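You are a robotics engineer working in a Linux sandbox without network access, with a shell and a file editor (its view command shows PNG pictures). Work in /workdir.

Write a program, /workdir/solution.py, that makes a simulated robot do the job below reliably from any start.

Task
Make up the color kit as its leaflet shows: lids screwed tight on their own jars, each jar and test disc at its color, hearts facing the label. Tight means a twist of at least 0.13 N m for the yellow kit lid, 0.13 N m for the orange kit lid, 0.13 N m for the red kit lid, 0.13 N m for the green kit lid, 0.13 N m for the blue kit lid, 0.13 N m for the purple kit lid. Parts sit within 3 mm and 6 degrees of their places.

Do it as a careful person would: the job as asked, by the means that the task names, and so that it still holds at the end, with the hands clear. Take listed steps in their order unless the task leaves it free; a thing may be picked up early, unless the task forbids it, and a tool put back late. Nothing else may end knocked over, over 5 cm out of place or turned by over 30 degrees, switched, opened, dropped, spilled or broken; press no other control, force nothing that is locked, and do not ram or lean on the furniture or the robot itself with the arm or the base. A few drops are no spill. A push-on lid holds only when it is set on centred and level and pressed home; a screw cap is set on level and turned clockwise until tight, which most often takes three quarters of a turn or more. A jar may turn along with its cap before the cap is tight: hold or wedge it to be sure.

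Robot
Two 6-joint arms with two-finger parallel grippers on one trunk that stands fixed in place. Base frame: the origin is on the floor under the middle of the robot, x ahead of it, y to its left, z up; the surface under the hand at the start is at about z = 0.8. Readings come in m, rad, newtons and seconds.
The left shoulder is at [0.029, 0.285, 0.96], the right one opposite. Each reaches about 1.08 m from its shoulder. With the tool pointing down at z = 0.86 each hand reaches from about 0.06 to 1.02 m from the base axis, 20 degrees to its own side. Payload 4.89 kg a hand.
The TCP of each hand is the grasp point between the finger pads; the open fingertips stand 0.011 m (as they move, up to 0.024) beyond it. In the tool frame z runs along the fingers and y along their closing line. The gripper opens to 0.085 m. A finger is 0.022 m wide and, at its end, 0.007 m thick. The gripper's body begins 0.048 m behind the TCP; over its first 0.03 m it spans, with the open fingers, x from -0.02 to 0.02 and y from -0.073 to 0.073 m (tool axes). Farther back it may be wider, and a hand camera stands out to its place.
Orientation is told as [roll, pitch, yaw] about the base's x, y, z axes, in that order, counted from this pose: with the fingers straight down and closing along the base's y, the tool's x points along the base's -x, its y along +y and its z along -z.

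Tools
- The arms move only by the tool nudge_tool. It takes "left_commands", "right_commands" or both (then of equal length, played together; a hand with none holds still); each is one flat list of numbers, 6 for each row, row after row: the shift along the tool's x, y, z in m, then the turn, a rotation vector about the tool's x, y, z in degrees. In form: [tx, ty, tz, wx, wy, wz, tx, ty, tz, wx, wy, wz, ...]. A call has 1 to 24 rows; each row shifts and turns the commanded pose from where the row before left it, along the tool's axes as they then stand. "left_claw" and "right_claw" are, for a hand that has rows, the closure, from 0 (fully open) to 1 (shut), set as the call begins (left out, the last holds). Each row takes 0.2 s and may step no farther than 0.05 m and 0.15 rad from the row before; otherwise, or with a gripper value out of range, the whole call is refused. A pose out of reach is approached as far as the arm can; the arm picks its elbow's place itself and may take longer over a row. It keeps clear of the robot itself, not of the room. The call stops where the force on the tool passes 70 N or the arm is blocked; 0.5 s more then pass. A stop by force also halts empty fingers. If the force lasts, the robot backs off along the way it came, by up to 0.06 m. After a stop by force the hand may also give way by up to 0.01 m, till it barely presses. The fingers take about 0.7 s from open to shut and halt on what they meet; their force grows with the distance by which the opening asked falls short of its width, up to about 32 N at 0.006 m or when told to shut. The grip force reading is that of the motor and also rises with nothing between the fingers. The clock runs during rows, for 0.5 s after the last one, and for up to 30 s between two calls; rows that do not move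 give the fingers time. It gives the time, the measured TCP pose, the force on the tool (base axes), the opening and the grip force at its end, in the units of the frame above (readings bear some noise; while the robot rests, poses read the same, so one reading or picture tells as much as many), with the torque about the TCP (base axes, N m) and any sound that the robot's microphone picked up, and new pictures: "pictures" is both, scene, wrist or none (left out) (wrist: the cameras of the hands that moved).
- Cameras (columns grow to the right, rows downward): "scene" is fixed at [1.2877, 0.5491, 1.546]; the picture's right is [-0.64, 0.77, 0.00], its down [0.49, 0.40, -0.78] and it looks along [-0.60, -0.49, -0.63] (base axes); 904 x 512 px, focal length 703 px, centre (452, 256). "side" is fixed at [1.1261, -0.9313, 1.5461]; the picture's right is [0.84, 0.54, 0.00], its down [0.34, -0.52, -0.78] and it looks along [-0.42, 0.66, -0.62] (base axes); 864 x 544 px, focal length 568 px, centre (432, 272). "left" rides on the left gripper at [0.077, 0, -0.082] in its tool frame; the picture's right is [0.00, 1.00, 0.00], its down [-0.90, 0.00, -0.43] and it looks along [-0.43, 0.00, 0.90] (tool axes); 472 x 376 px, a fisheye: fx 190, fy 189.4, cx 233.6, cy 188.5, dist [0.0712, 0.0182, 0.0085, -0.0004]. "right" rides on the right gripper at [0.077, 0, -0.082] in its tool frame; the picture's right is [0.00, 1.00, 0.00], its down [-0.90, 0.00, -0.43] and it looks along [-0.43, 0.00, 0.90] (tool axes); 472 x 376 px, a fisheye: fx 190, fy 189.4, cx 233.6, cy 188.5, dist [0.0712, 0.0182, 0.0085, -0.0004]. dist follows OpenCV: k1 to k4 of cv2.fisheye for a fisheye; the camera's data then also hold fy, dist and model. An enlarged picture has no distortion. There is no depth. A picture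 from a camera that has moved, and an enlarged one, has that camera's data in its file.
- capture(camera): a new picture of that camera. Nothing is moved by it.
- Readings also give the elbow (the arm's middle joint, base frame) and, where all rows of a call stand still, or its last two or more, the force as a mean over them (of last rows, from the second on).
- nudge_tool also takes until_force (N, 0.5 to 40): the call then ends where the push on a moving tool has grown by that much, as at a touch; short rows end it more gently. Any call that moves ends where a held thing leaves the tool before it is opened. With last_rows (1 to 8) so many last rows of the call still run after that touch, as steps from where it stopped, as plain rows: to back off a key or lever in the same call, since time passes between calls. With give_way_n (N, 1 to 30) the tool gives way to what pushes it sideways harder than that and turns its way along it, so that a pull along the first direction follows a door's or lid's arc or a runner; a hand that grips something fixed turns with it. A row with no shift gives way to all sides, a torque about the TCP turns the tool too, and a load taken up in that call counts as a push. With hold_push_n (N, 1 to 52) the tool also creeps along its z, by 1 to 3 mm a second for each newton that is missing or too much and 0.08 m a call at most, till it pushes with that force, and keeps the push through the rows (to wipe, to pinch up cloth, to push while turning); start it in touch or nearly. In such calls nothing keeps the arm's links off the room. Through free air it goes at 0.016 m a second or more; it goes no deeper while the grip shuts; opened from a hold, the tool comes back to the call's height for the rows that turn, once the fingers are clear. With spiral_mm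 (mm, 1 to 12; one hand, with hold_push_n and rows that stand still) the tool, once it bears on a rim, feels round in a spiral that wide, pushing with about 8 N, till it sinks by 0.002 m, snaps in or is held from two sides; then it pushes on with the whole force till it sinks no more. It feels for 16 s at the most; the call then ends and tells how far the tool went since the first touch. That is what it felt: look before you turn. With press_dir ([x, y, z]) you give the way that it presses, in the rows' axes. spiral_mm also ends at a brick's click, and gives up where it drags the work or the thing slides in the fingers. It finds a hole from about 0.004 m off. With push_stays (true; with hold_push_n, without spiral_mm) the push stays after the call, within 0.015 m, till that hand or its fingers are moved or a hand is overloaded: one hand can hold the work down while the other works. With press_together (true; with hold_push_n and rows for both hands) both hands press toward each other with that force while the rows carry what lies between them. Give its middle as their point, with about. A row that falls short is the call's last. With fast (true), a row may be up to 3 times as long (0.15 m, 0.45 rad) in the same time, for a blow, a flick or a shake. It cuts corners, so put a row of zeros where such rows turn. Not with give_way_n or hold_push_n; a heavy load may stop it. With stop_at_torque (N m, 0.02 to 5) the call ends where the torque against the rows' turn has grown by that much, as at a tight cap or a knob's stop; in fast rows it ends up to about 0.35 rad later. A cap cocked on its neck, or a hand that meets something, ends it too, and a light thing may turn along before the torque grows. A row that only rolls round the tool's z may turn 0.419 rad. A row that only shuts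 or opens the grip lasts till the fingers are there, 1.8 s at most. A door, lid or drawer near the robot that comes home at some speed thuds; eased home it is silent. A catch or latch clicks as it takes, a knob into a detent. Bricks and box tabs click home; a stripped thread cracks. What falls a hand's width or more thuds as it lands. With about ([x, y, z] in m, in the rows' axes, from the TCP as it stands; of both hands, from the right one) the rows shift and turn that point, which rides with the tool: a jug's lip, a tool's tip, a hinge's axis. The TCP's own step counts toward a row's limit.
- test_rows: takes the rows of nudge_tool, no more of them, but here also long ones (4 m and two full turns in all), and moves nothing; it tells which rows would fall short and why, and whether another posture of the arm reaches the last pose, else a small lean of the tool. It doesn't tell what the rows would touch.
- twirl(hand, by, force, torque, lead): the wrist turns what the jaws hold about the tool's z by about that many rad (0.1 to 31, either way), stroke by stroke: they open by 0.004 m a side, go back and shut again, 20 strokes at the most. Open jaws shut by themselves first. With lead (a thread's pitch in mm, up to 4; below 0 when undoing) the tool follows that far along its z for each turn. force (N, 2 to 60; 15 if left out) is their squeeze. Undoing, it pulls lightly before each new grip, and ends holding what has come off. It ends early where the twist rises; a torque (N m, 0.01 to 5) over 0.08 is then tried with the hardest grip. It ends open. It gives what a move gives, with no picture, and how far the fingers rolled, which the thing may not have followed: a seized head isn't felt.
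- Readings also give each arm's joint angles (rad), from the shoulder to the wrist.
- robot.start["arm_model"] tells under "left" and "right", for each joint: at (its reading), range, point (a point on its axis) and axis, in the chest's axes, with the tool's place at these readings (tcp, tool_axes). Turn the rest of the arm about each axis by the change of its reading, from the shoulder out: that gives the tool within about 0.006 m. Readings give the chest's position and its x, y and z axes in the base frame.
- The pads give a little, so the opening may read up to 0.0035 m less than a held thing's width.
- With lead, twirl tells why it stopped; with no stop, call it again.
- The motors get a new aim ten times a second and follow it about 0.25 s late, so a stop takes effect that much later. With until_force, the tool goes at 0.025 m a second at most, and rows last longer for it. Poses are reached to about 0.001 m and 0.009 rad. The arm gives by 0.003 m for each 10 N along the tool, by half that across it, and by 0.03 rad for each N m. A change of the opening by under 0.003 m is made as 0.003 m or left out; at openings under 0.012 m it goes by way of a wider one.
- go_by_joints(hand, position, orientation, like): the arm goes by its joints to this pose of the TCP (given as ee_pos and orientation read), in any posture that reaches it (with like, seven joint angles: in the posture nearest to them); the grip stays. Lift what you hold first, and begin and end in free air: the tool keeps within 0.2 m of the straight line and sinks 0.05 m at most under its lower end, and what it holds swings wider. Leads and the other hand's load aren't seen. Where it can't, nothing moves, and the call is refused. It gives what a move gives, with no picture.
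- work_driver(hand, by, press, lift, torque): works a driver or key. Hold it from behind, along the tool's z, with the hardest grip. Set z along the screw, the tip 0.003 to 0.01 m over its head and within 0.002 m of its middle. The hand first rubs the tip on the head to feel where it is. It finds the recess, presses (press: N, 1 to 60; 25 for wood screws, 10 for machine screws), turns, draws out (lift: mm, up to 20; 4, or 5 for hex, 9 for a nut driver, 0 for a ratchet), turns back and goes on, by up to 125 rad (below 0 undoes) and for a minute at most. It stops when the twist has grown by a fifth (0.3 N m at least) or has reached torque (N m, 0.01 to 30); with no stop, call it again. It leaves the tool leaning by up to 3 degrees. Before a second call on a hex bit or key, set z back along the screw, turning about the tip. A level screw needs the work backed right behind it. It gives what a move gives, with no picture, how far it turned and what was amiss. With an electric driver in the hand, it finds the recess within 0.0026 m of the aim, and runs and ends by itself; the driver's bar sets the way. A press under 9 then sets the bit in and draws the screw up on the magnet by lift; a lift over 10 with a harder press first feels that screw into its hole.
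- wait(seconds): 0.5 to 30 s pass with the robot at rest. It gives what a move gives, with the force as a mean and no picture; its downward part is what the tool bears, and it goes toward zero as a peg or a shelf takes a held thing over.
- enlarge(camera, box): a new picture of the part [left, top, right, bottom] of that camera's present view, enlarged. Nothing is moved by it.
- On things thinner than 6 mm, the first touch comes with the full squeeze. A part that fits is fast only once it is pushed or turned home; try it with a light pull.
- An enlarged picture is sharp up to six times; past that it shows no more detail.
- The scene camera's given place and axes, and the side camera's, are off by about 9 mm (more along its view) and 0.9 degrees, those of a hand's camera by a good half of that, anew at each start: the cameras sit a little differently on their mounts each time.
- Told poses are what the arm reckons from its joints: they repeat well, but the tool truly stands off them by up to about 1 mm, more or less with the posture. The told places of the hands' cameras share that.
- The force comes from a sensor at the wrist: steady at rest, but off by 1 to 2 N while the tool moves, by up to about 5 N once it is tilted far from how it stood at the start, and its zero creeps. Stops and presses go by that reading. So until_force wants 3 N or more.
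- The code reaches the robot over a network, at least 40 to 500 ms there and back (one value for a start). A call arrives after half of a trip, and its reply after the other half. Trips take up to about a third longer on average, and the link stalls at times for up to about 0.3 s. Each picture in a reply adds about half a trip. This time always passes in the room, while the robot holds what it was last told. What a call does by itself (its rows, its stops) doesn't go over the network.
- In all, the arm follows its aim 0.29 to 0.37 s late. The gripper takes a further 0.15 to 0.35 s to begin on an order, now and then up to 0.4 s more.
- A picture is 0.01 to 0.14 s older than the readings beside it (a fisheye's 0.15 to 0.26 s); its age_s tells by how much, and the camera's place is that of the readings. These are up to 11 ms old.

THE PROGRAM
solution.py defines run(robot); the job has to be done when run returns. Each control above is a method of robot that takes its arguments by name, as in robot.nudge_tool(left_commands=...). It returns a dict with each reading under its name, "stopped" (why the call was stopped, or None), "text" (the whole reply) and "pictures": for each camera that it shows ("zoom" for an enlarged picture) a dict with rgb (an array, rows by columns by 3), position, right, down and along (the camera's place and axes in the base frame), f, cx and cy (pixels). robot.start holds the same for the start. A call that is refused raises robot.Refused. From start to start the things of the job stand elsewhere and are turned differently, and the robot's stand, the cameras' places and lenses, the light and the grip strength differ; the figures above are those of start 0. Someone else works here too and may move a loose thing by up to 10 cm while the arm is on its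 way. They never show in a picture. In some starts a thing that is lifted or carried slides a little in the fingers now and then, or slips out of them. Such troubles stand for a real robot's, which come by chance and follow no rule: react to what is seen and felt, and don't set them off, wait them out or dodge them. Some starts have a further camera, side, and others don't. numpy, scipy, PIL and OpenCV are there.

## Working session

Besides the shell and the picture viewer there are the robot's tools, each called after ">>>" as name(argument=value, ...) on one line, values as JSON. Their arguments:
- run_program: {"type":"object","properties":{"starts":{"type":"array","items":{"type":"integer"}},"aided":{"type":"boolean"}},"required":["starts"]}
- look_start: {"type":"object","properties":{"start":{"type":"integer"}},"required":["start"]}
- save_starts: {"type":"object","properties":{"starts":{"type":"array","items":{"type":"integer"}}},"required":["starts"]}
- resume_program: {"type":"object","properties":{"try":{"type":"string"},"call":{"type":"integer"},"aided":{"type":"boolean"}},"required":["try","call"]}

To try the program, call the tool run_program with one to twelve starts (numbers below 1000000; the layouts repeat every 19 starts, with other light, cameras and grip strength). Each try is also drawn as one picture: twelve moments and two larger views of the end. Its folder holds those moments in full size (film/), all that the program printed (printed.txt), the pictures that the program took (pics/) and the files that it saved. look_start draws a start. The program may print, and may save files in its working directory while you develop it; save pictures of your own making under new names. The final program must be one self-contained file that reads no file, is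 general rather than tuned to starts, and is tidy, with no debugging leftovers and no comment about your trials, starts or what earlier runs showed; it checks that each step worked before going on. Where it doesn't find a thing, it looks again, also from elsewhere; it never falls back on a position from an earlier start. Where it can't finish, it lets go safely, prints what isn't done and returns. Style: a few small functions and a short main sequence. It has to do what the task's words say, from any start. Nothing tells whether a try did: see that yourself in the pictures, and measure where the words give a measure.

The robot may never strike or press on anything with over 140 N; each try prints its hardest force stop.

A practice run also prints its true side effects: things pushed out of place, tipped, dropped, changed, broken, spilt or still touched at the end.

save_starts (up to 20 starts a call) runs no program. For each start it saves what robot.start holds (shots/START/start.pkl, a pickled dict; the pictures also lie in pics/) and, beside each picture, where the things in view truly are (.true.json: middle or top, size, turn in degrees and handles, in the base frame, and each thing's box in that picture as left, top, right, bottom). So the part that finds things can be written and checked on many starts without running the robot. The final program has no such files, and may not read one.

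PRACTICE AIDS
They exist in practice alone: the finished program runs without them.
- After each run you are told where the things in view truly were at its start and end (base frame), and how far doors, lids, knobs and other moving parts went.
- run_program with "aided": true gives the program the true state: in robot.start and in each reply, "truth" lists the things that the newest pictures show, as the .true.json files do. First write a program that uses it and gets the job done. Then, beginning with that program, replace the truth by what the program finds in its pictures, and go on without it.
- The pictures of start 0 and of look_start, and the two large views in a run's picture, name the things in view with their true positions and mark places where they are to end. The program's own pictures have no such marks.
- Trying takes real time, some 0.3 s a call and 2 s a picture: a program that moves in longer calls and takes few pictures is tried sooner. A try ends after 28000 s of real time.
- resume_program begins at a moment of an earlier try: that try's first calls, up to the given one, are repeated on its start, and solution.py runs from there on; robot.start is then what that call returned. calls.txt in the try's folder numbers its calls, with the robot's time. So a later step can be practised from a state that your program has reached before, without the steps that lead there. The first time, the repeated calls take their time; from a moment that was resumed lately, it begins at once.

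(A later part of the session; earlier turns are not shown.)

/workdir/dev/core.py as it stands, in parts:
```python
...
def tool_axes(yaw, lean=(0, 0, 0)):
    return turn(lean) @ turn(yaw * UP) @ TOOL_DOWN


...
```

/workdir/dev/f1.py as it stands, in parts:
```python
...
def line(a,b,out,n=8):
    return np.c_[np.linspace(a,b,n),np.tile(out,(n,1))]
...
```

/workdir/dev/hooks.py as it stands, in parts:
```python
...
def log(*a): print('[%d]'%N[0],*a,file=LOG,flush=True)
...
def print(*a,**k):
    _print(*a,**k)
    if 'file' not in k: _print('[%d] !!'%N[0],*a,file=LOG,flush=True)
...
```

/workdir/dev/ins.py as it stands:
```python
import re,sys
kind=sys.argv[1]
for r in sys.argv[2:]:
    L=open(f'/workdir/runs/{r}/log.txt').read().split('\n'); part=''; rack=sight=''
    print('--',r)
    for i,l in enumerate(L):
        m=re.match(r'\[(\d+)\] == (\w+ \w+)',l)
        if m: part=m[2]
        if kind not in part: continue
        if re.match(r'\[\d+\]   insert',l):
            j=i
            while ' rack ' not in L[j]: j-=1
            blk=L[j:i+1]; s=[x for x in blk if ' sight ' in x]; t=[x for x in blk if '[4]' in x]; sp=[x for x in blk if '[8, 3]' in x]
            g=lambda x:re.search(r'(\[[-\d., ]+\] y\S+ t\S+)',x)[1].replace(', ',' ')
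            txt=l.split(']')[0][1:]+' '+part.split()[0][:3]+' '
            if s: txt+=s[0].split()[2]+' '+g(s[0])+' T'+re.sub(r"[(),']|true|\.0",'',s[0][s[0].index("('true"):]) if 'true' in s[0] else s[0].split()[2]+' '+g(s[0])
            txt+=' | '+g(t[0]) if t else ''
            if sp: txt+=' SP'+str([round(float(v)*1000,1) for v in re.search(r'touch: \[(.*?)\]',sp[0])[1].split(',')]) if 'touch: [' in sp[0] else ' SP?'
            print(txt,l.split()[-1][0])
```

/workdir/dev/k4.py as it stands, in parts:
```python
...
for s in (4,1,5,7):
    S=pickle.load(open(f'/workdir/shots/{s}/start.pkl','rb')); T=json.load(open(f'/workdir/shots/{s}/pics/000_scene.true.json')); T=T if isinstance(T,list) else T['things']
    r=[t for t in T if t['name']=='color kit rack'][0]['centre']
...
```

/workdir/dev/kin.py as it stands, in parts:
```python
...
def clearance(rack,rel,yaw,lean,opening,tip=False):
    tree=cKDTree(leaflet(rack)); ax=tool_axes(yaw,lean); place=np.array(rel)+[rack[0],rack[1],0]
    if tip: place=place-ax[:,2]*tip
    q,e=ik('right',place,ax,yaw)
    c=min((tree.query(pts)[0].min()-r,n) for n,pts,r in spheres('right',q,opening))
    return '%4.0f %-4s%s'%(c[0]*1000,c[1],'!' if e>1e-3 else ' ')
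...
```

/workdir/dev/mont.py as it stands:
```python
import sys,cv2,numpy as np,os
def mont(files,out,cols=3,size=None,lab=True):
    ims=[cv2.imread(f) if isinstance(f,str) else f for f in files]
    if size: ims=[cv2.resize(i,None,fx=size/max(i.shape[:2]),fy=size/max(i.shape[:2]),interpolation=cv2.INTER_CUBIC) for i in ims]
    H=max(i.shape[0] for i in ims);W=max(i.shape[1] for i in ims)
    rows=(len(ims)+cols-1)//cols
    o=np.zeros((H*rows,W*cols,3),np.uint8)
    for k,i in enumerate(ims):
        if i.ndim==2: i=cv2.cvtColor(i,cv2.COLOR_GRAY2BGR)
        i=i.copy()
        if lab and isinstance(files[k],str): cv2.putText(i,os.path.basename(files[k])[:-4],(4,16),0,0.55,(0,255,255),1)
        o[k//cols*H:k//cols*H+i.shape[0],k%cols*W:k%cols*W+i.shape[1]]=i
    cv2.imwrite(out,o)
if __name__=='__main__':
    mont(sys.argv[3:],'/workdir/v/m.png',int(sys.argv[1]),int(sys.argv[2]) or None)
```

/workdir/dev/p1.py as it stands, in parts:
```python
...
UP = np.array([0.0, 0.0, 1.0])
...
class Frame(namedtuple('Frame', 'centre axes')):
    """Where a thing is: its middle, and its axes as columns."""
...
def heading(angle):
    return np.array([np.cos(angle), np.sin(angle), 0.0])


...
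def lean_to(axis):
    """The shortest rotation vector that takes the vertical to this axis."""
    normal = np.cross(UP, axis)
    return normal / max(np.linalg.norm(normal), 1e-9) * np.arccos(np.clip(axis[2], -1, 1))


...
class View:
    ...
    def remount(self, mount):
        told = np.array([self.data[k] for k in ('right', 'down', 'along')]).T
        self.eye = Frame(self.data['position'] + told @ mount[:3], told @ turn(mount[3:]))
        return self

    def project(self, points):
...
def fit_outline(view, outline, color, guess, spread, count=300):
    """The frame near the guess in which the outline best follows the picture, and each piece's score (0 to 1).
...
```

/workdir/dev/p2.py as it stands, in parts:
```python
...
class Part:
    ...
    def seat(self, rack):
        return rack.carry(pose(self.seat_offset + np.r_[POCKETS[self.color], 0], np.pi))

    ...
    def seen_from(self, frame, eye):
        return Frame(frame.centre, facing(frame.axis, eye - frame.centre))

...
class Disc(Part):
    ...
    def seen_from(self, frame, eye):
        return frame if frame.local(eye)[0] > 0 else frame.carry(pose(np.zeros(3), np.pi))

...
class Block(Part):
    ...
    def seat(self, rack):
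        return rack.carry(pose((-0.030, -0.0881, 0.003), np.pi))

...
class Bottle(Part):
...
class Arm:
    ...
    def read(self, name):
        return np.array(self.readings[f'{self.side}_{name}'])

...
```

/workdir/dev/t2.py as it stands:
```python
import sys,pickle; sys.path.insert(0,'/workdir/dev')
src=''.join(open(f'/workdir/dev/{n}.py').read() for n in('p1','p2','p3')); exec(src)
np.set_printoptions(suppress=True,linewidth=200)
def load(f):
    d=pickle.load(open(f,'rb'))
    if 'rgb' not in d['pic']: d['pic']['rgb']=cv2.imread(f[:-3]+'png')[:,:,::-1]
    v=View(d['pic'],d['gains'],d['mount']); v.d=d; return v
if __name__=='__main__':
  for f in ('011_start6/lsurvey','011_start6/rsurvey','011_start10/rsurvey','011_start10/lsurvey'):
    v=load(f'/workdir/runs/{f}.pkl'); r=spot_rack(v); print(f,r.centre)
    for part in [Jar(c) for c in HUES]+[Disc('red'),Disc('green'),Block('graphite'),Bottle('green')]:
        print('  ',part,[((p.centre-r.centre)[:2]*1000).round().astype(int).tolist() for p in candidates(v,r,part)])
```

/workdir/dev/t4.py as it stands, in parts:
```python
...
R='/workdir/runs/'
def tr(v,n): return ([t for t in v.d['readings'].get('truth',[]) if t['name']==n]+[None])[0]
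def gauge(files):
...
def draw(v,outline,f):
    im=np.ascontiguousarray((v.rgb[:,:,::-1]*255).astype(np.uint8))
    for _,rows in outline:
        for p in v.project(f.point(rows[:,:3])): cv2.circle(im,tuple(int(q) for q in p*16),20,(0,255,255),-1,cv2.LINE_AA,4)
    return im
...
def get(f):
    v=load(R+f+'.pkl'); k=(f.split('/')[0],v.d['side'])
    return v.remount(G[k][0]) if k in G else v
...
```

```bash
cd /workdir/dev; cat > t14.py <<'E'
from t4 import *
ims=[]
for f,p in (('1/p1002',Disc('green')),('1/p1012',Disc('orange')),('5/p0975',Disc('red')),('5/p0980',Disc('orange')),('7/p0938',Disc('orange')),('7/p1010',Disc('yellow')),('1/p0895',Bottle('green')),('5/p0928',Bottle('green'))):
    v=get('017_start'+f); rack=Frame(*v.d['rack']); fr,s=fit_outline(v,p.outline,p.color,p.seen_from(p.seat(rack),v.eye.centre),p.spread); print(f,np.round(s,2)); ims.append(draw(v,p.outline,fr))
for f in ('4/p0718','4/p0725'):
    import os
    n=int(f[-4:])
    while not os.path.exists(R+'017_start4/p%04d.pkl'%n): n+=1
    v=get('017_start4/p%04d'%n); ims.append((v.rgb[:,:,::-1]*255).astype(np.uint8))
mont(ims,'/workdir/v/m.png',5,300)
E
python3 t14.py; awk -F'[][]' '$2>=714 && $2<=735' ../runs/017_start4/log.txt | sed 's/  */ /g' | cut -c1-140
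```

```text
1/p1002 [0.26 0.24]
1/p1012 [0.39 0.15]
5/p0975 [0.28 0.19]
5/p0980 [0.37 0.04]
7/p0938 [0.43 0.11]
7/p1010 [0.36 0.17]
1/p0895 [0.16 0.78 0.85]
5/p0928 [0.17 0.76 0.86]
[714] sight 1.4 [437.2, 73.6, 826.8] y-178.1 t7.4 roll 6.8 lean 2.8 ('true', [435.0, 74.0, 827.0], -89.0, 10)
[714] seated blue disc True [-0.8 -1.5 -0.2]
[714] == green disc clock 1399.0 real 3759
[718] sight 0.3 [657.1, -164.7, 825.9] y-95.4 t6.8 roll -0.3 lean -6.8 ('true', [562.0, -174.0, 826.0], -92.0, 5)
[719] sight 0.2 [481.2, 137.2, 827.1] y-18.6 t4.2 roll 2.1 lean 3.6 ('true', [562.0, -174.0, 826.0], -92.0, 5)
[723] sight 0.2 [582.3, -301.2, 826.2] y126.7 t0.0 roll -0.0 lean -0.0 ('true', [562.0, -174.0, 826.0], -92.0, 5)
[724] sight 0.4 [421.9, 103.6, 825.7] y-2.4 t4.5 roll 3.4 lean 2.9 ('true', [562.0, -174.0, 826.0], -92.0, 5)
[725] sight 0.9 [469.4, 147.8, 826.1] y-76.2 t0.1 roll 0.1 lean 0.1 ('true', [562.0, -174.0, 826.0], -92.0, 5)
[731] sight 0.3 [422.7, 122.5, 825.5] y170.1 t1.5 roll 0.1 lean 1.5 ('true', [562.0, -174.0, 826.0], -92.0, 5)
[732] sight 0.2 [467.5, 123.8, 826.4] y-154.1 t2.0 roll 1.9 lean -0.8 ('true', [562.0, -174.0, 826.0], -92.0, 5)
[735] sight 0.4 [478.8, 121.9, 825.6] y2.1 t5.9 roll 1.5 lean -5.7 ('true', [562.0, -174.0, 826.0], -92.0, 5)
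```

View /workdir/v/m.png

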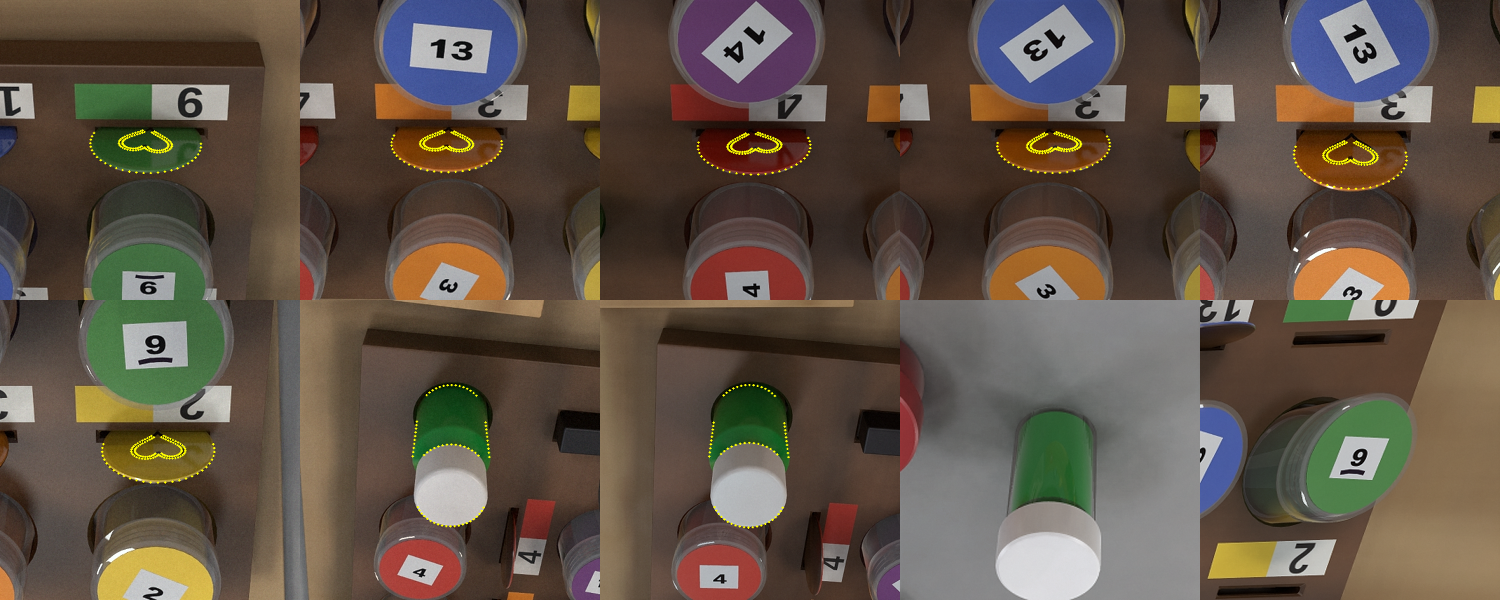

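```bash
cd /workdir; python3 dev/ins.py disc 017_start{1,4,5,7} | sed 's/ | / /' | cut -c1-100 | paste - - | column -t -s$'\t'; cd dev; python3 - <<'E'
import re
from mont import mont
F=[]
for s in (1,4,7):
    L=open(f'../runs/017_start{s}/log.txt').read().split('\n')
    F+=[f'../runs/017_start{s}/p%04d.png'%int(l[1:l.index(']')]) for i,l in enumerate(L) if 'DISC after insert' in l and 'False' in L[i-1]][:3]
F+=['../runs/017_start5/p0697.png']
mont(F,'/workdir/v/m.png',5,300)
E
```

```text
bash: column: command not found
```

View /workdir/v/m.png

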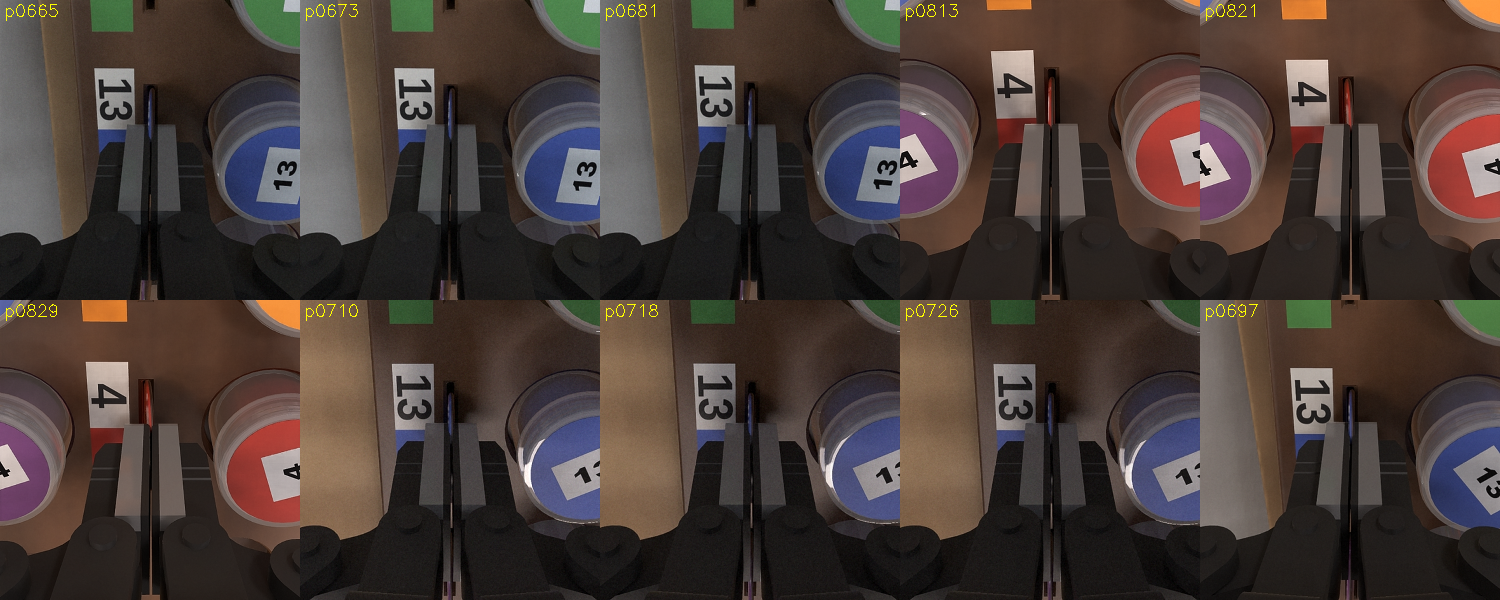

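```bash
cd /workdir; python3 dev/ins.py disc 017_start{1,4,5,7} | sed 's/ | / /' | cut -c1-80; awk -F'[][]' '$2>=654 && $2<=674' runs/017_start1/log.txt | sed 's/  */ /g' | cut -c1-140
```

```text
-- 017_start1
636 pur  [577.0 -44.4 852.7] y-93.4 t0.2 T
664 blu  [580.9 11.1 862.9] y-93.1 t0.4 SP[-0.1, -0.6, -8.7] F
672 blu  [581.4 11.2 863.4] y-93.0 t0.1 SP[-0.2, -0.4, -9.1] F
680 blu  [582.2 10.9 863.6] y-92.9 t0.2 SP[-0.3, -0.8, -9.5] F
710 blu  [581.7 11.0 853.9] y-92.8 t0.1 T
740 gre  [585.3 66.8 862.5] y-92.9 t0.3 SP[0.2, -0.1, -9.1] T
769 red  [659.5 -49.2 861.1] y-94.0 t0.1 SP[-0.1, 0.0, -8.6] T
800 ora  [663.4 5.5 862.6] y-94.0 t0.2 SP[-0.3, 0.6, -8.8] F
808 ora  [663.1 5.7 861.7] y-93.5 t0.0 SP[0.9, -1.9, -0.2] T
835 yel  [668.5 59.0 860.6] y-93.5 t0.5 SP[-0.1, 0.5, -8.8] T
-- 017_start4
680 pur  [436.5 16.2 853.7] y-88.7 t0.0 T
706 blu  [434.7 71.2 853.6] y-88.6 t0.3 T
812 red  [516.5 18.1 860.4] y-88.3 t0.3 SP[0.5, -2.2, -0.7] F
820 red  [517.0 16.8 859.6] y-87.9 t0.3 SP[1.6, 1.9, -0.5] F
828 red  [518.2 18.1 859.0] y-88.1 t0.2 SP[1.6, 1.7, -0.5] F
939 ora  [517.3 73.7 854.6] y-88.3 t0.1 T
966 yel  [516.5 129.9 860.5] y-88.5 t0.3 SP[-0.3, -0.4, -8.8] T
-- 017_start5
667 pur  [488.7 -14.4 854.2] y-93.2 t0.3 T
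696 blu  [491.9 40.9 862.2] y-93.3 t0.2 SP[2.3, 2.0, -0.3] T
725 gre  [498.9 99.1 853.1] y-94.0 t0.3 T
817 red  [571.8 -17.6 854.5] y-94.5 t0.3 T
845 ora  [576.3 37.6 854.3] y-94.1 t0.0 T
870 yel  [580.8 93.7 854.1] y-94.1 t0.2 T
-- 017_start7
681 pur  [597.4 16.9 853.6] y176.3 t0.2 T
709 blu  [653.0 13.4 862.3] y176.0 t0.3 SP[0.0, -0.2, -8.7] F
717 blu  [653.1 14.0 862.4] y176.3 t0.1 SP[0.0, -0.1, -9.0] F
725 blu  [653.5 13.7 862.2] y176.1 t0.3 SP[-0.4, 0.1, -8.6] F
757 blu  [653.2 14.1 862.3] y176.3 t0.2 SP[0.7, -0.1, -8.7] F
765 blu  [652.8 14.2 861.7] y176.5 t0.3 SP[2.2, 1.4, -0.4] T
795 gre  [709.9 12.4 862.7] y176.5 t0.2 SP[0.7, -0.7, -8.8] F
803 gre  [709.5 12.4 862.7] y176.7 t0.2 SP[1.0, -0.3, -8.7] F
811 gre  [710.3 12.2 862.4] y176.4 t0.2 SP[1.3, -1.5, -0.3] T
901 red  [592.6 -61.2 853.2] y175.3 t0.1 T
930 ora  [648.7 -65.2 854.8] y175.9 t0.2 T
1002 yel  [703.9 -69.9 861.1] y175.8 t0.3 SP[2.8, 1.8, -0.3] T
[654] r [4] [711.6, -195.4, 853.4] y-93.6 t0.2 F [0.4, 0.0, -0.3] Tz 0.01 w 0.0136 
[655] r [] [711.6, -195.4, 853.4] y-93.6 t0.1 F [0.3, -0.5, -0.5] Tz 0.01 w 0.0017 
[657] DISC after pick ([711.0, -194.0, 866.0], -94.0, 4)
[660] rack [641.5, -20.0, 821.0] y-2.9 t0.0 ([0.641, -0.021, 0.813], -93.0)
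[662] r [4] [580.9, 11.1, 862.9] y-93.1 t0.4 F [-0.2, -0.8, -0.1] Tz 0.0 w 0.0017 row 12 (): F by as much as was asked; th 
[663] r [8, 3] [580.8, 10.6, 854.3] y-93.0 t0.4 F [0.5, 0.7, 0.1] Tz -0.01 w 0.0017 row 2 (): it sank and bears again, or is ['the right too
[664] insert False
[665] DISC after insert ([581.0, 12.0, 829.0], -93.0, 4)
[668] rack [641.6, -20.0, 821.0] y-2.9 t0.0 ([0.641, -0.021, 0.813], -93.0)
[670] r [4] [581.4, 11.2, 863.4] y-93.0 t0.1 F [-0.1, -0.6, -0.4] Tz 0.0 w 0.0017 row 12 (): F by as much as was asked; th 
[671] r [8, 3] [581.4, 10.8, 854.0] y-93.0 t0.3 F [0.0, -0.2, 0.7] Tz 0.0 w 0.0017 row 2 (): it sank and bears again, or is ['the right tool
[672] insert False
[673] DISC after insert ([581.0, 12.0, 829.0], -93.0, 4)
```

```bash
cd /workdir; awk -F'[][]' '$2>=800 && $2<=836' runs/017_start4/log.txt | grep -v rack | sed 's/  */ /g' | cut -c1-130; grep -h "DISC after pick" runs/017_start{1,4,5,7}/log.txt | awk '{printf "%s ",$7}'; echo; grep -h -A1 "sight" runs/017_start{1,4,5,7}/log.txt | grep -c . ; python3 dev/ins.py bottle 017_start{1,5,7} | cut -c1-150; python3 dev/ins.py block 017_start{1,5,7}; grep -h "left the tool" runs/017_start{1,4,5,7}/log.txt | grep -v "w 0.02[2-5]" | cut -c1-140
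```

```text
[800] sight 1.9 [506.9, -115.9, 827.1] y178.2 t6.1 roll 6.1 lean 0.0 ('true', [506.0, -115.0, 826.0], -92.0, 6)
[802] r [4] [506.9, -117.3, 853.4] y-91.6 t0.2 F [0.0, 0.2, -0.1] Tz 0.05 w 0.014 
[803] r [] [506.8, -117.3, 853.4] y-91.6 t0.2 F [-0.7, 0.3, -0.1] Tz 0.05 w 0.0016 
[805] DISC after pick ([507.0, -115.0, 866.0], -92.0, 6)
[810] r [4] [516.5, 18.1, 860.4] y-88.3 t0.3 F [-0.4, 0.7, 0.0] Tz 0.04 w 0.0016 row 14 (): F by as much as was asked; th 
[811] r [8, 3] [517.2, 15.9, 859.5] y-88.8 t1.1 F [1.5, 5.6, 6.8] Tz 0.09 w 0.0016 ['the right tool went since the first touch: [0
[812] insert False
[813] DISC after insert ([517.0, 17.0, 827.0], -89.0, 9)
[818] r [4] [517.0, 16.8, 859.6] y-87.9 t0.3 F [-0.1, 1.3, 0.1] Tz 0.04 w 0.0016 row 15 (): F by as much as was asked; th 
[819] r [8, 3] [519.1, 18.8, 859.0] y-88.6 t0.3 F [-3.1, 3.7, 9.7] Tz 0.13 w 0.0016 ['the right tool went since the first touch: [
[820] insert False
[821] DISC after insert ([518.0, 19.0, 827.0], -87.0, 11)
[826] r [4] [518.2, 18.1, 859.0] y-88.1 t0.2 F [-0.7, 0.6, 0.0] Tz 0.05 w 0.0016 row 15 (): F by as much as was asked; th 
[827] r [8, 3] [520.3, 19.6, 858.5] y-88.5 t0.3 F [-4.3, -1.4, 7.2] Tz 0.05 w 0.002 ['the right tool went since the first touch: [
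[828] insert False
[829] DISC after insert ([519.0, 20.0, 827.0], -87.0, 12)
[832] r [4] [507.2, -117.6, 867.6] y-91.8 t0.2 F [-0.1, 0.4, 0.2] Tz 0.05 w 0.0016 row 17 (): F by as much as was asked; th 
[833] r [] [507.2, -117.6, 867.6] y-91.8 t0.2 F [0.1, 0.4, -0.3] Tz 0.06 w 0.0108 
[834] !! red disc: it does not go into its place
[835] r [] [507.1, -117.6, 912.8] y-91.8 t0.2 F [-1.1, 0.2, 0.1] Tz 0.03 w 0.014 
866.0], 866.0], 866.0], 866.0], 865.0], 866.0], 866.0], 866.0], 866.0], 866.0], 867.0], 866.0], 866.0], 866.0], 866.0], 866.0], 867.0], 866.0], 866.0], 866.0], 866.0], 865.0], 866.0], 866.0], 866.0], 
2261
-- 017_start1
888 gre 0.9 [690.0 -114.3 879.5] y174.9 t1.8 T [689 -115 880] -57 2 | [676.6 -113.9 856.6] y-5.1 t29.3 SP[1.5, 2.0, -0.1] T
926 gre 0.8 [689.2 -110.6 880.5] y174.0 t6.3 T [688 -111 881] -90 7 | [677.9 -112.6 859.7] y-9.5 t32.4 SP[0.8, 2.2, 0.1] T
956 gre 0.7 [687.7 -108.1 880.7] y173.3 t4.2 T [687 -109 881] -140 5 | [679.4 -108.7 852.8] y-8.8 t32.9 T
1239 gre 0.9 [691.5 -109.3 878.5] y172.8 t2.7 T [690 -110 879] 170 2 | [677.6 -107.4 855.1] y-5.2 t28.1 T
1275 gre 0.7 [689.2 -107.2 879.3] y172.3 t5.9 T [688 -108 879] 140 7 | [677.1 -108.4 859.3] y-10.5 t32.2 SP[0.7, 2.0, 0.1] T
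1309 gre 0.7 [687.4 -103.8 880.6] y171.1 t3.8 T [686 -104 881] 89 5 | [677.3 -103.6 852.1] y-9.9 t32.8 T
-- 017_start5
921 gre 0.9 [601.9 -79.1 878.8] y173.9 t2.0 T [601 -80 879] -166 2 | [586.2 -79.5 861.4] y-5.7 t29.0 SP[1.1, 2.4, 0.0] T
-- 017_start7
1095 gre 0.8 [531.4 -82.7 878.2] y86.9 t4.3 T [532 -83 879] -167 5 | [532.8 -72.3 853.8] y-92.5 t32.6 T
-- 017_start1
861 gra  | [631.0 -107.3 849.0] y-4.4 t16.6 T
-- 017_start5
894 gra  | [541.4 -72.4 850.0] y-3.9 t16.4 T
-- 017_start7
1064 gra  | [538.3 -25.8 850.3] y-95.0 t16.6 T
[992]     r [] [531.3, -73.6, 929.7] y-3.8 t6.9 F [-0.9, 0.7, -0.2] Tz 0.05 w 0.0 row 6 (): the held thing left the tool;  ['hardest press o
[314]     l [] [520.2, 34.7, 907.0] y169.0 t0.2 F [-0.1, -1.2, 0.4] Tz -0.01 w 0.0218 row 2 (): the held thing left the tool;  
```

```bash
cd /workdir/dev; python3 - <<'E'
import cv2
im=cv2.imread('../runs/017_start4/film/10_2475s.png'); print(im.shape)
h,w=im.shape[:2]; c=im[int(h*.48):int(h*1),int(w*.26):int(w*.68)]
c=cv2.resize(c,None,fx=3,fy=3,interpolation=cv2.INTER_CUBIC); M=cv2.getRotationMatrix2D((c.shape[1]/2,c.shape[0]/2),135,1); cv2.imwrite('/workdir/v/m.png',cv2.warpAffine(c,M,(c.shape[1],c.shape[0])))
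E
ls ../v | head -50
```

```text
(400, 640, 3)
a.png
avg.npy
b.png
gauge.pkl
m.png
m0.png
m1.png
m2.png
```

View /workdir/v/m.png

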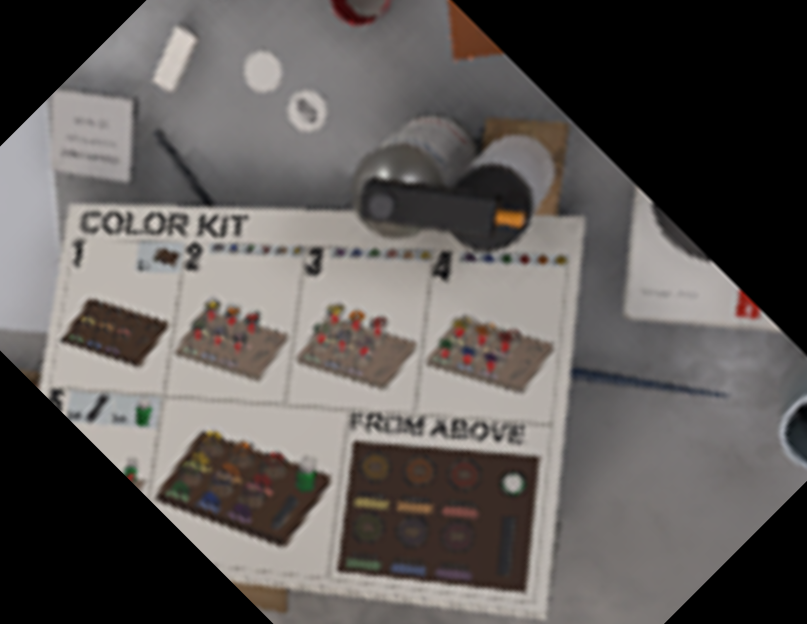

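```bash
cd /workdir/dev; cat > k5.py <<'E'
from t4 import *
import json
ims=[]
for s in (1,4,5,7):
    T=json.load(open(f'/workdir/shots/{s}/pics/000_scene.true.json')); T=T if isinstance(T,list) else T['things']
    r=np.array([t for t in T if t['name']=='yellow test disc'][0]['centre'])-[0.011,-0.283,0]; r[2]=0
    P=[f for f in sorted(glob.glob(R+f'017_start{s}/p*.pkl'))]
    got=[]
    for f in P:
        d=pickle.load(open(f,'rb'))
        if d['side']=='right' and 'dist' in d['pic'] and abs(d['readings']['right_ee_pos'][2]-1.1)<0.003: got.append(f); mount=d['mount']; break
    for f in got+[P[0]]:
        v=load(f).remount(mount); im=cv2.resize((v.rgb[:,:,::-1]*255).astype(np.uint8),None,fx=1.6,fy=1.6,interpolation=cv2.INTER_CUBIC)
        for top,col in (((0.047,-0.40,1.075),(0,0,255)),):
            L=np.linspace((-0.107,-0.412,0.8),top,30); L=np.r_[L,L[-1]-np.arange(0,0.4,0.01)[:,None]*[0,1,0]]+r
            for u in v.project(L): cv2.circle(im,tuple(int(x) for x in (u+.5)*1.6),1,col,-1)
        im=im[100:600,:380].copy()
        for x in range(0,380,40): cv2.putText(im,str(x),(x,10),0,0.33,(0,255,255)); cv2.line(im,(x,0),(x,500),(0,255,255),1) if 0 else 0
        ims.append(im); print(s,f[-9:],r,v.eye.centre-r)
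cv2.imwrite('/workdir/v/m.png',np.vstack([np.hstack(ims[0::2]),np.hstack(ims[1::2])]))
E
python3 k5.py
```

```text
1 p0307.pkl [ 0.622 -0.024  0.   ] [ 0.00744232 -0.20588296  1.18845644]
1 p0003.pkl [ 0.622 -0.024  0.   ] [-0.08189583 -0.37892094  1.18173202]
4 p0281.pkl [0.477 0.05  0.   ] [ 0.0232223  -0.20848006  1.18094903]
4 p0003.pkl [0.477 0.05  0.   ] [-0.04397886 -0.28898307  1.23045374]
5 p0281.pkl [0.548 0.003 0.   ] [ 0.00209701 -0.20408411  1.18807492]
5 p0003.pkl [0.548 0.003 0.   ] [-0.14284712 -0.28648485  1.20997762]
7 p0270.pkl [ 0.627 -0.05   0.   ] [-0.00626991 -0.20869302  1.18830659]
7 p0003.pkl [ 0.627 -0.05   0.   ] [-0.24897158 -0.33438822  1.1760089 ]
```

View /workdir/v/m.png

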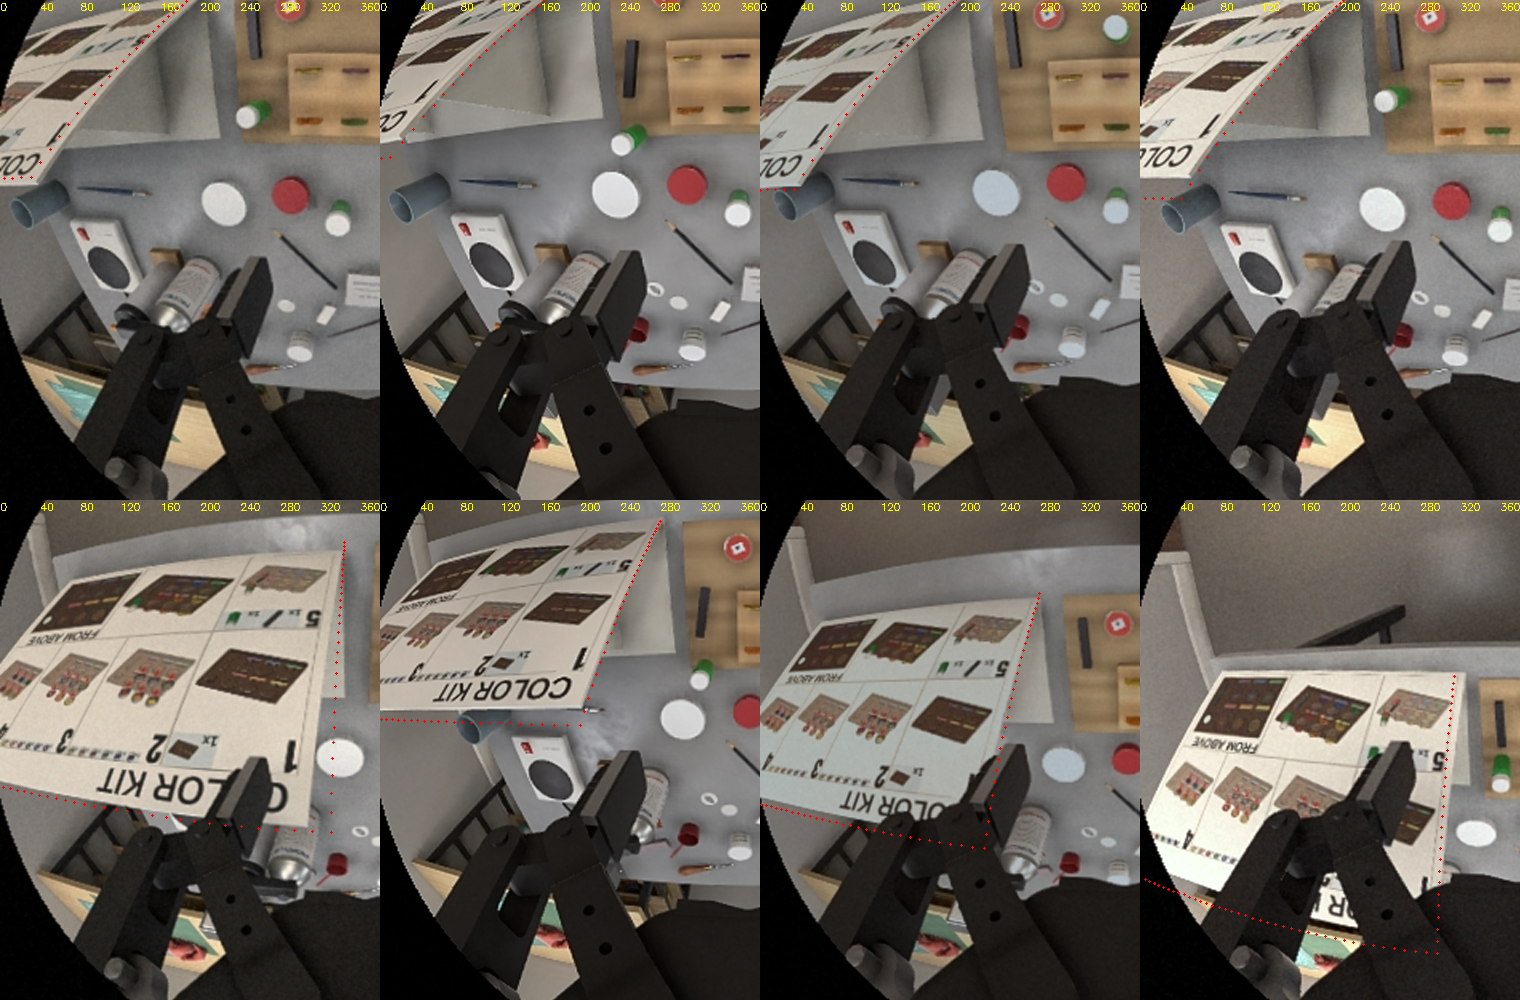

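```bash
cd /workdir/dev; cat > k6.py <<'E'
from kin import *
d=np.radians
racks=[(0.527,-0.05),(0.677,0.1),(0.683,0.0),(0.48,0.05)]
def worst(rel,yaw,lean,op,back=(0,0.04),tip=0.022):
    ax=tool_axes(yaw,lean)
    return '%3d%s'%min((int(c.split()[0]),c.split()[1][:2]) for r in racks for b in back for c in [clearance(r,np.array(rel)-b*ax[:,2],yaw,lean,op,tip=tip)])
L=lambda a,h: lean_to(UP*np.cos(d(a))+heading(d(h))*np.sin(d(a)))
if __name__=='__main__':
  for rel in ((0.071,-0.283),(0.095,-0.283),(0.011,-0.283),(0.071,-0.228)):
    print('disc',rel,[(a,worst((*rel,0.828),d(-90),L(a,90),0.014)) for a in (0,10,15,20,25,30)],'inspect',worst((rel[0]-0.045,rel[1],0.911),0,L(0,0),0.07,(0,),0))
  for rel in ((-0.066,-0.33),(-0.066,-0.29),(-0.03,-0.33),(-0.1,-0.3)):
    print('lid',rel,[(y,worst((*rel,0.808),d(y),L(0,0),0.053)) for y in (0,-45,-90)],'lean15',worst((*rel,0.808),d(-90),L(15,90),0.053),'inspect',worst((rel[0]-0.045,rel[1],0.894),0,L(0,0),0.07,(0,),0))
  for rel in ((-0.04,-0.352),(-0.015,-0.352)):
    print('block',rel,[((ly,lx),worst((rel[0]+0.013,rel[1],0.8135),0,np.array([-d(ly),d(lx),0]),0.027,(0,0.03,0.055))) for ly,lx in ((7,15),(7,0),(15,15),(15,0),(20,10))],'inspect',worst((rel[0],rel[1]+0.045,0.897),d(-90),L(0,0),0.07,(0,),0),'rise',[worst((rel[0]+0.013,rel[1],z),0,np.array([-d(7),d(15),0]),0.012,(0,)) for z in (0.85,0.88,0.91)])
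  for rel in ((0.036,-0.35),(0.1,-0.36),(0.14,-0.346)):
    print('bottle',rel,[(y,worst((*rel,0.828),d(-y),L(30,180-y),0.043,(0,0.055))) for y in (25,40,55)],'inspect',[worst((rel[0],rel[1]+b,z),d(-90),L(a,90),0.07,(0,),0) for b,z,a in ((0.045,0.919,0),(0.045,0.919,15),(0.045,0.96,0))])
  print('lookouts',worst((-0.05,-0.2,1.0),0,L(0,0),0.085,(0,),0),worst((0.08,-0.21,1.1),0,L(0,0),0.085,(0,),0))
E
python3 k6.py
```

```text
disc (0.071, -0.283) [(0, ' 12w1'), (10, '  3w1'), (15, '  0w1'), (20, '  5w1'), (25, ' 17w1'), (30, ' 33w1')] inspect  58fi
disc (0.095, -0.283) [(0, ' -8w1'), (10, '-17w1'), (15, '-17w1'), (20, ' -5w1'), (25, ' 13w1'), (30, ' 31w1')] inspect  65w1
disc (0.011, -0.283) [(0, ' 63w1'), (10, ' 53w1'), (15, ' 47w1'), (20, ' 45w1'), (25, ' 47w1'), (30, ' 54w1')] inspect  57fi
disc (0.071, -0.228) [(0, '  1w1'), (10, ' 13w1'), (15, ' 28w1'), (20, ' 45w1'), (25, ' 64w1'), (30, ' 83w1')] inspect  72w1
lid (-0.066, -0.33) [(0, ' 14fi'), (-45, ' 35fi'), (-90, ' 41bo')] lean15  68bo inspect  50fi
lid (-0.066, -0.29) [(0, ' 53fi'), (-45, ' 73fi'), (-90, ' 79bo')] lean15  99w1 inspect  73fi
lid (-0.03, -0.33) [(0, ' 12fi'), (-45, ' 27fi'), (-90, ' 34w3')] lean15  66bo inspect  23fi
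lid (-0.1, -0.3) [(0, ' 53fi'), (-45, ' 76fi'), (-90, ' 80bo')] lean15 101fi inspect  91fi
block (-0.04, -0.352) [((7, 15), ' 14fi'), ((7, 0), '  4fi'), ((15, 15), ' 29fi'), ((15, 0), ' 16fi'), ((20, 10), ' 30fi')] inspect  63bo rise ['  7fi', '  1fi', ' -2fi']
block (-0.015, -0.352) [((7, 15), ' 21w1'), ((7, 0), '  7fi'), ((15, 15), ' 12w1'), ((15, 0), ' 25fi'), ((20, 10), ' 24w1')] inspect  57w3 rise [' 28fi', ' 14fi', '  0fi']
bottle (0.036, -0.35) [(25, ' 20fi'), (40, ' 32fi'), (55, ' 49fi')] inspect [' 54w2', ' 71w1', ' 54w3']
bottle (0.1, -0.36) [(25, ' 27fi'), (40, ' 32w1'), (55, ' 15w1')] inspect [' 44w2', ' 42w1', ' 58w3']
bottle (0.14, -0.346) [(25, '  9w1'), (40, ' -5w1'), (55, '-21w1')] inspect [' 44w1', ' 37w1', ' 85w1']
lookouts 141fi 131fi
```

```bash
cd /workdir/dev; cat > k7.py <<'E'
from k6 import *
import json
for a in (30,40,48):
  for y in (20,30,40,55,70):
    print('bottle lean',a,'yaw',y,[worst((x,-0.358,0.828),d(-y),L(a,180-y),0.043,(0,0.055,0.1)) for x in (-0.03,0.03,0.07,0.11,0.15)])
for a in (30,35,40): print('disc +90',a,[worst((x,y,0.829),d(90),L(a,90),0.014,(0,0.04,0.1)) for x,y in ((0.071,-0.283),(0.095,-0.283),(0.095,-0.3),(0.011,-0.3))])
print('block axis',[((ly,lx),[worst((x+0.013,-0.352,0.8135),0,np.array([-d(ly),d(lx),0]),0.027,(0,0.03,0.06,0.1)) for x in (-0.045,-0.02,0.0)]) for ly,lx in ((7,15),(10,15),(10,22),(14,15),(10,-20),(10,-30))])
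E
python3 k7.py; python3 - <<'E'
import json,numpy as np
for s in range(19):
    T=json.load(open(f'/workdir/shots/{s}/pics/000_right.true.json')); T=T if isinstance(T,list) else T['things']
    T2=json.load(open(f'/workdir/shots/{s}/pics/000_scene.true.json')); T2=T2 if isinstance(T2,list) else T2['things']
    D={t['name']:t for t in T+T2}; o=np.array(D['yellow test disc']['centre'][:2])-[0.011,-0.283]
    f=lambda n:((np.array(D[n]['centre'][:2])-o)*1000).round().astype(int).tolist() if n in D else None
    print(s,o.round(3),f('color kit rack'),D['color kit rack']['yaw'],D['yellow test disc']['yaw'],'bottle',f('green kit bottle'),'block',f('graphite block'),D['graphite block']['yaw'])
E
```

```text
bottle lean 30 yaw 20 ['  5fi', '  8fi', '  9fi', ' 14fi', '  7w1']
bottle lean 30 yaw 30 [' 12fi', ' 13fi', ' 23fi', ' 33fi', ' -1w1']
bottle lean 30 yaw 40 [' 18fi', ' 23fi', ' 38fi', ' 23w1', '-11w1']
bottle lean 30 yaw 55 [' 30fi', ' 40fi', ' 39w1', '  6w1', '-28w1']
bottle lean 30 yaw 70 [' 42fi', ' 53w1', ' 20w1', '-14w1', '-38w1']
bottle lean 40 yaw 20 ['  8fi', '  8fi', ' 17fi', ' 26fi', '  7w1']
bottle lean 40 yaw 30 [' 15fi', ' 19fi', ' 34fi', ' 31w1', ' -3w1']
bottle lean 40 yaw 40 [' 23fi', ' 32fi', ' 45fi', ' 19w1', '-14w1']
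bottle lean 40 yaw 55 [' 36fi', ' 48fi', ' 34w1', '  2w1', '-25w1']
bottle lean 40 yaw 70 [' 45fi', ' 46w1', ' 18w1', ' -6w1', ' -8w1']
bottle lean 48 yaw 20 [' 11fi', ' 10fi', ' 23fi', ' 29fi', '  1w1']
bottle lean 48 yaw 30 [' 18fi', ' 24fi', ' 39fi', ' 23w1', '-10w1']
bottle lean 48 yaw 40 [' 26fi', ' 37fi', ' 43w1', ' 11w1', '-21w1']
bottle lean 48 yaw 55 [' 40fi', ' 54fi', ' 31w1', '  5w1', ' -7w1']
bottle lean 48 yaw 70 [' 45fi', ' 48w1', ' 25w1', ' 13w1', ' 18w1']
disc +90 30 [' 33w1', ' 31w1', ' 15w1', ' 46w1']
disc +90 35 [' 50w1', ' 51w1', ' 34w1', ' 53w1']
disc +90 40 [' 68w1', ' 70w1', ' 54w1', ' 63w1']
block axis [((7, 15), [' 10fi', ' 21fi', '  9w1']), ((10, 15), [' 17fi', ' 22w1', '  5w1']), ((10, 22), [' 15w1', ' -6w1', '-20w1']), ((14, 15), [' 25fi', ' 18w1', '  1w1']), ((10, -20), [' 10fi', '  7fi', ' 12fi']), ((10, -30), [' 13fi', '  7fi', '  8fi'])]
0 [0.627 0.05 ] [0, 0] -90.0 -90.0 bottle [98, -361] block [-40, -352] -87.0
1 [ 0.622 -0.024] [9, 0] -92.0 -92.0 bottle [58, -349] block [-42, -350] -89.0
2 [0.591 0.053] [-7, 0] -89.0 -89.0 bottle [95, -352] block [-39, -353] -86.0
3 [ 0.575 -0.034] [6, 0] -91.0 -91.0 bottle [59, -349] block [-41, -351] -88.0
4 [0.477 0.05 ] [22, 4] -86.0 -90.0 bottle [102, -358] block [19, -356] 81.0
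5 [0.548 0.003] [-2, 0] -90.0 -90.0 bottle [-41, -226] block [-39, -353] -87.0
6 [ 0.527 -0.05 ] [0, 0] -90.0 -90.0 bottle [60, -348] block [-40, -352] -87.0
7 [ 0.627 -0.05 ] [-10, -5] 176.0 -90.0 bottle [27, -351] block [-40, -352] -87.0
8 [0.683 0.003] [0, 0] -90.0 -90.0 bottle [61, -348] block [-39, -353] -87.0
9 [ 0.577 -0.05 ] [0, 0] -90.0 -90.0 bottle [60, -348] block [-40, -352] -87.0
10 [0.574 0.056] [-3, 0] -89.0 -89.0 bottle [144, -346] block [-40, -353] -86.0
11 [ 0.625 -0.048] [-1, 0] -90.0 -90.0 bottle [61, -348] block [-39, -352] -87.0
12 [0.677 0.1  ] [0, 0] -90.0 -90.0 bottle [93, -349] block [-40, -352] -87.0
13 [ 0.585 -0.041] [-39, 8] -98.0 -89.0 bottle [103, -363] block [-39, -353] -86.0
14 [0.527 0.   ] [-1, 30] -176.0 -90.0 bottle [79, -361] block [-40, -352] -87.0
15 [ 0.627 -0.05 ] [0, 0] -90.0 -90.0 bottle [36, -344] block [-40, -352] -87.0
16 [0.577 0.   ] [0, 0] -90.0 -90.0 bottle [-47, -306] block [-40, -352] -87.0
17 [0.527 0.   ] [0, 0] -90.0 -90.0 bottle [94, -356] block [-40, -352] -87.0
18 [ 0.627 -0.05 ] [47, 16] -90.0 -90.0 bottle [60, -348] block [-40, -352] -87.0
```

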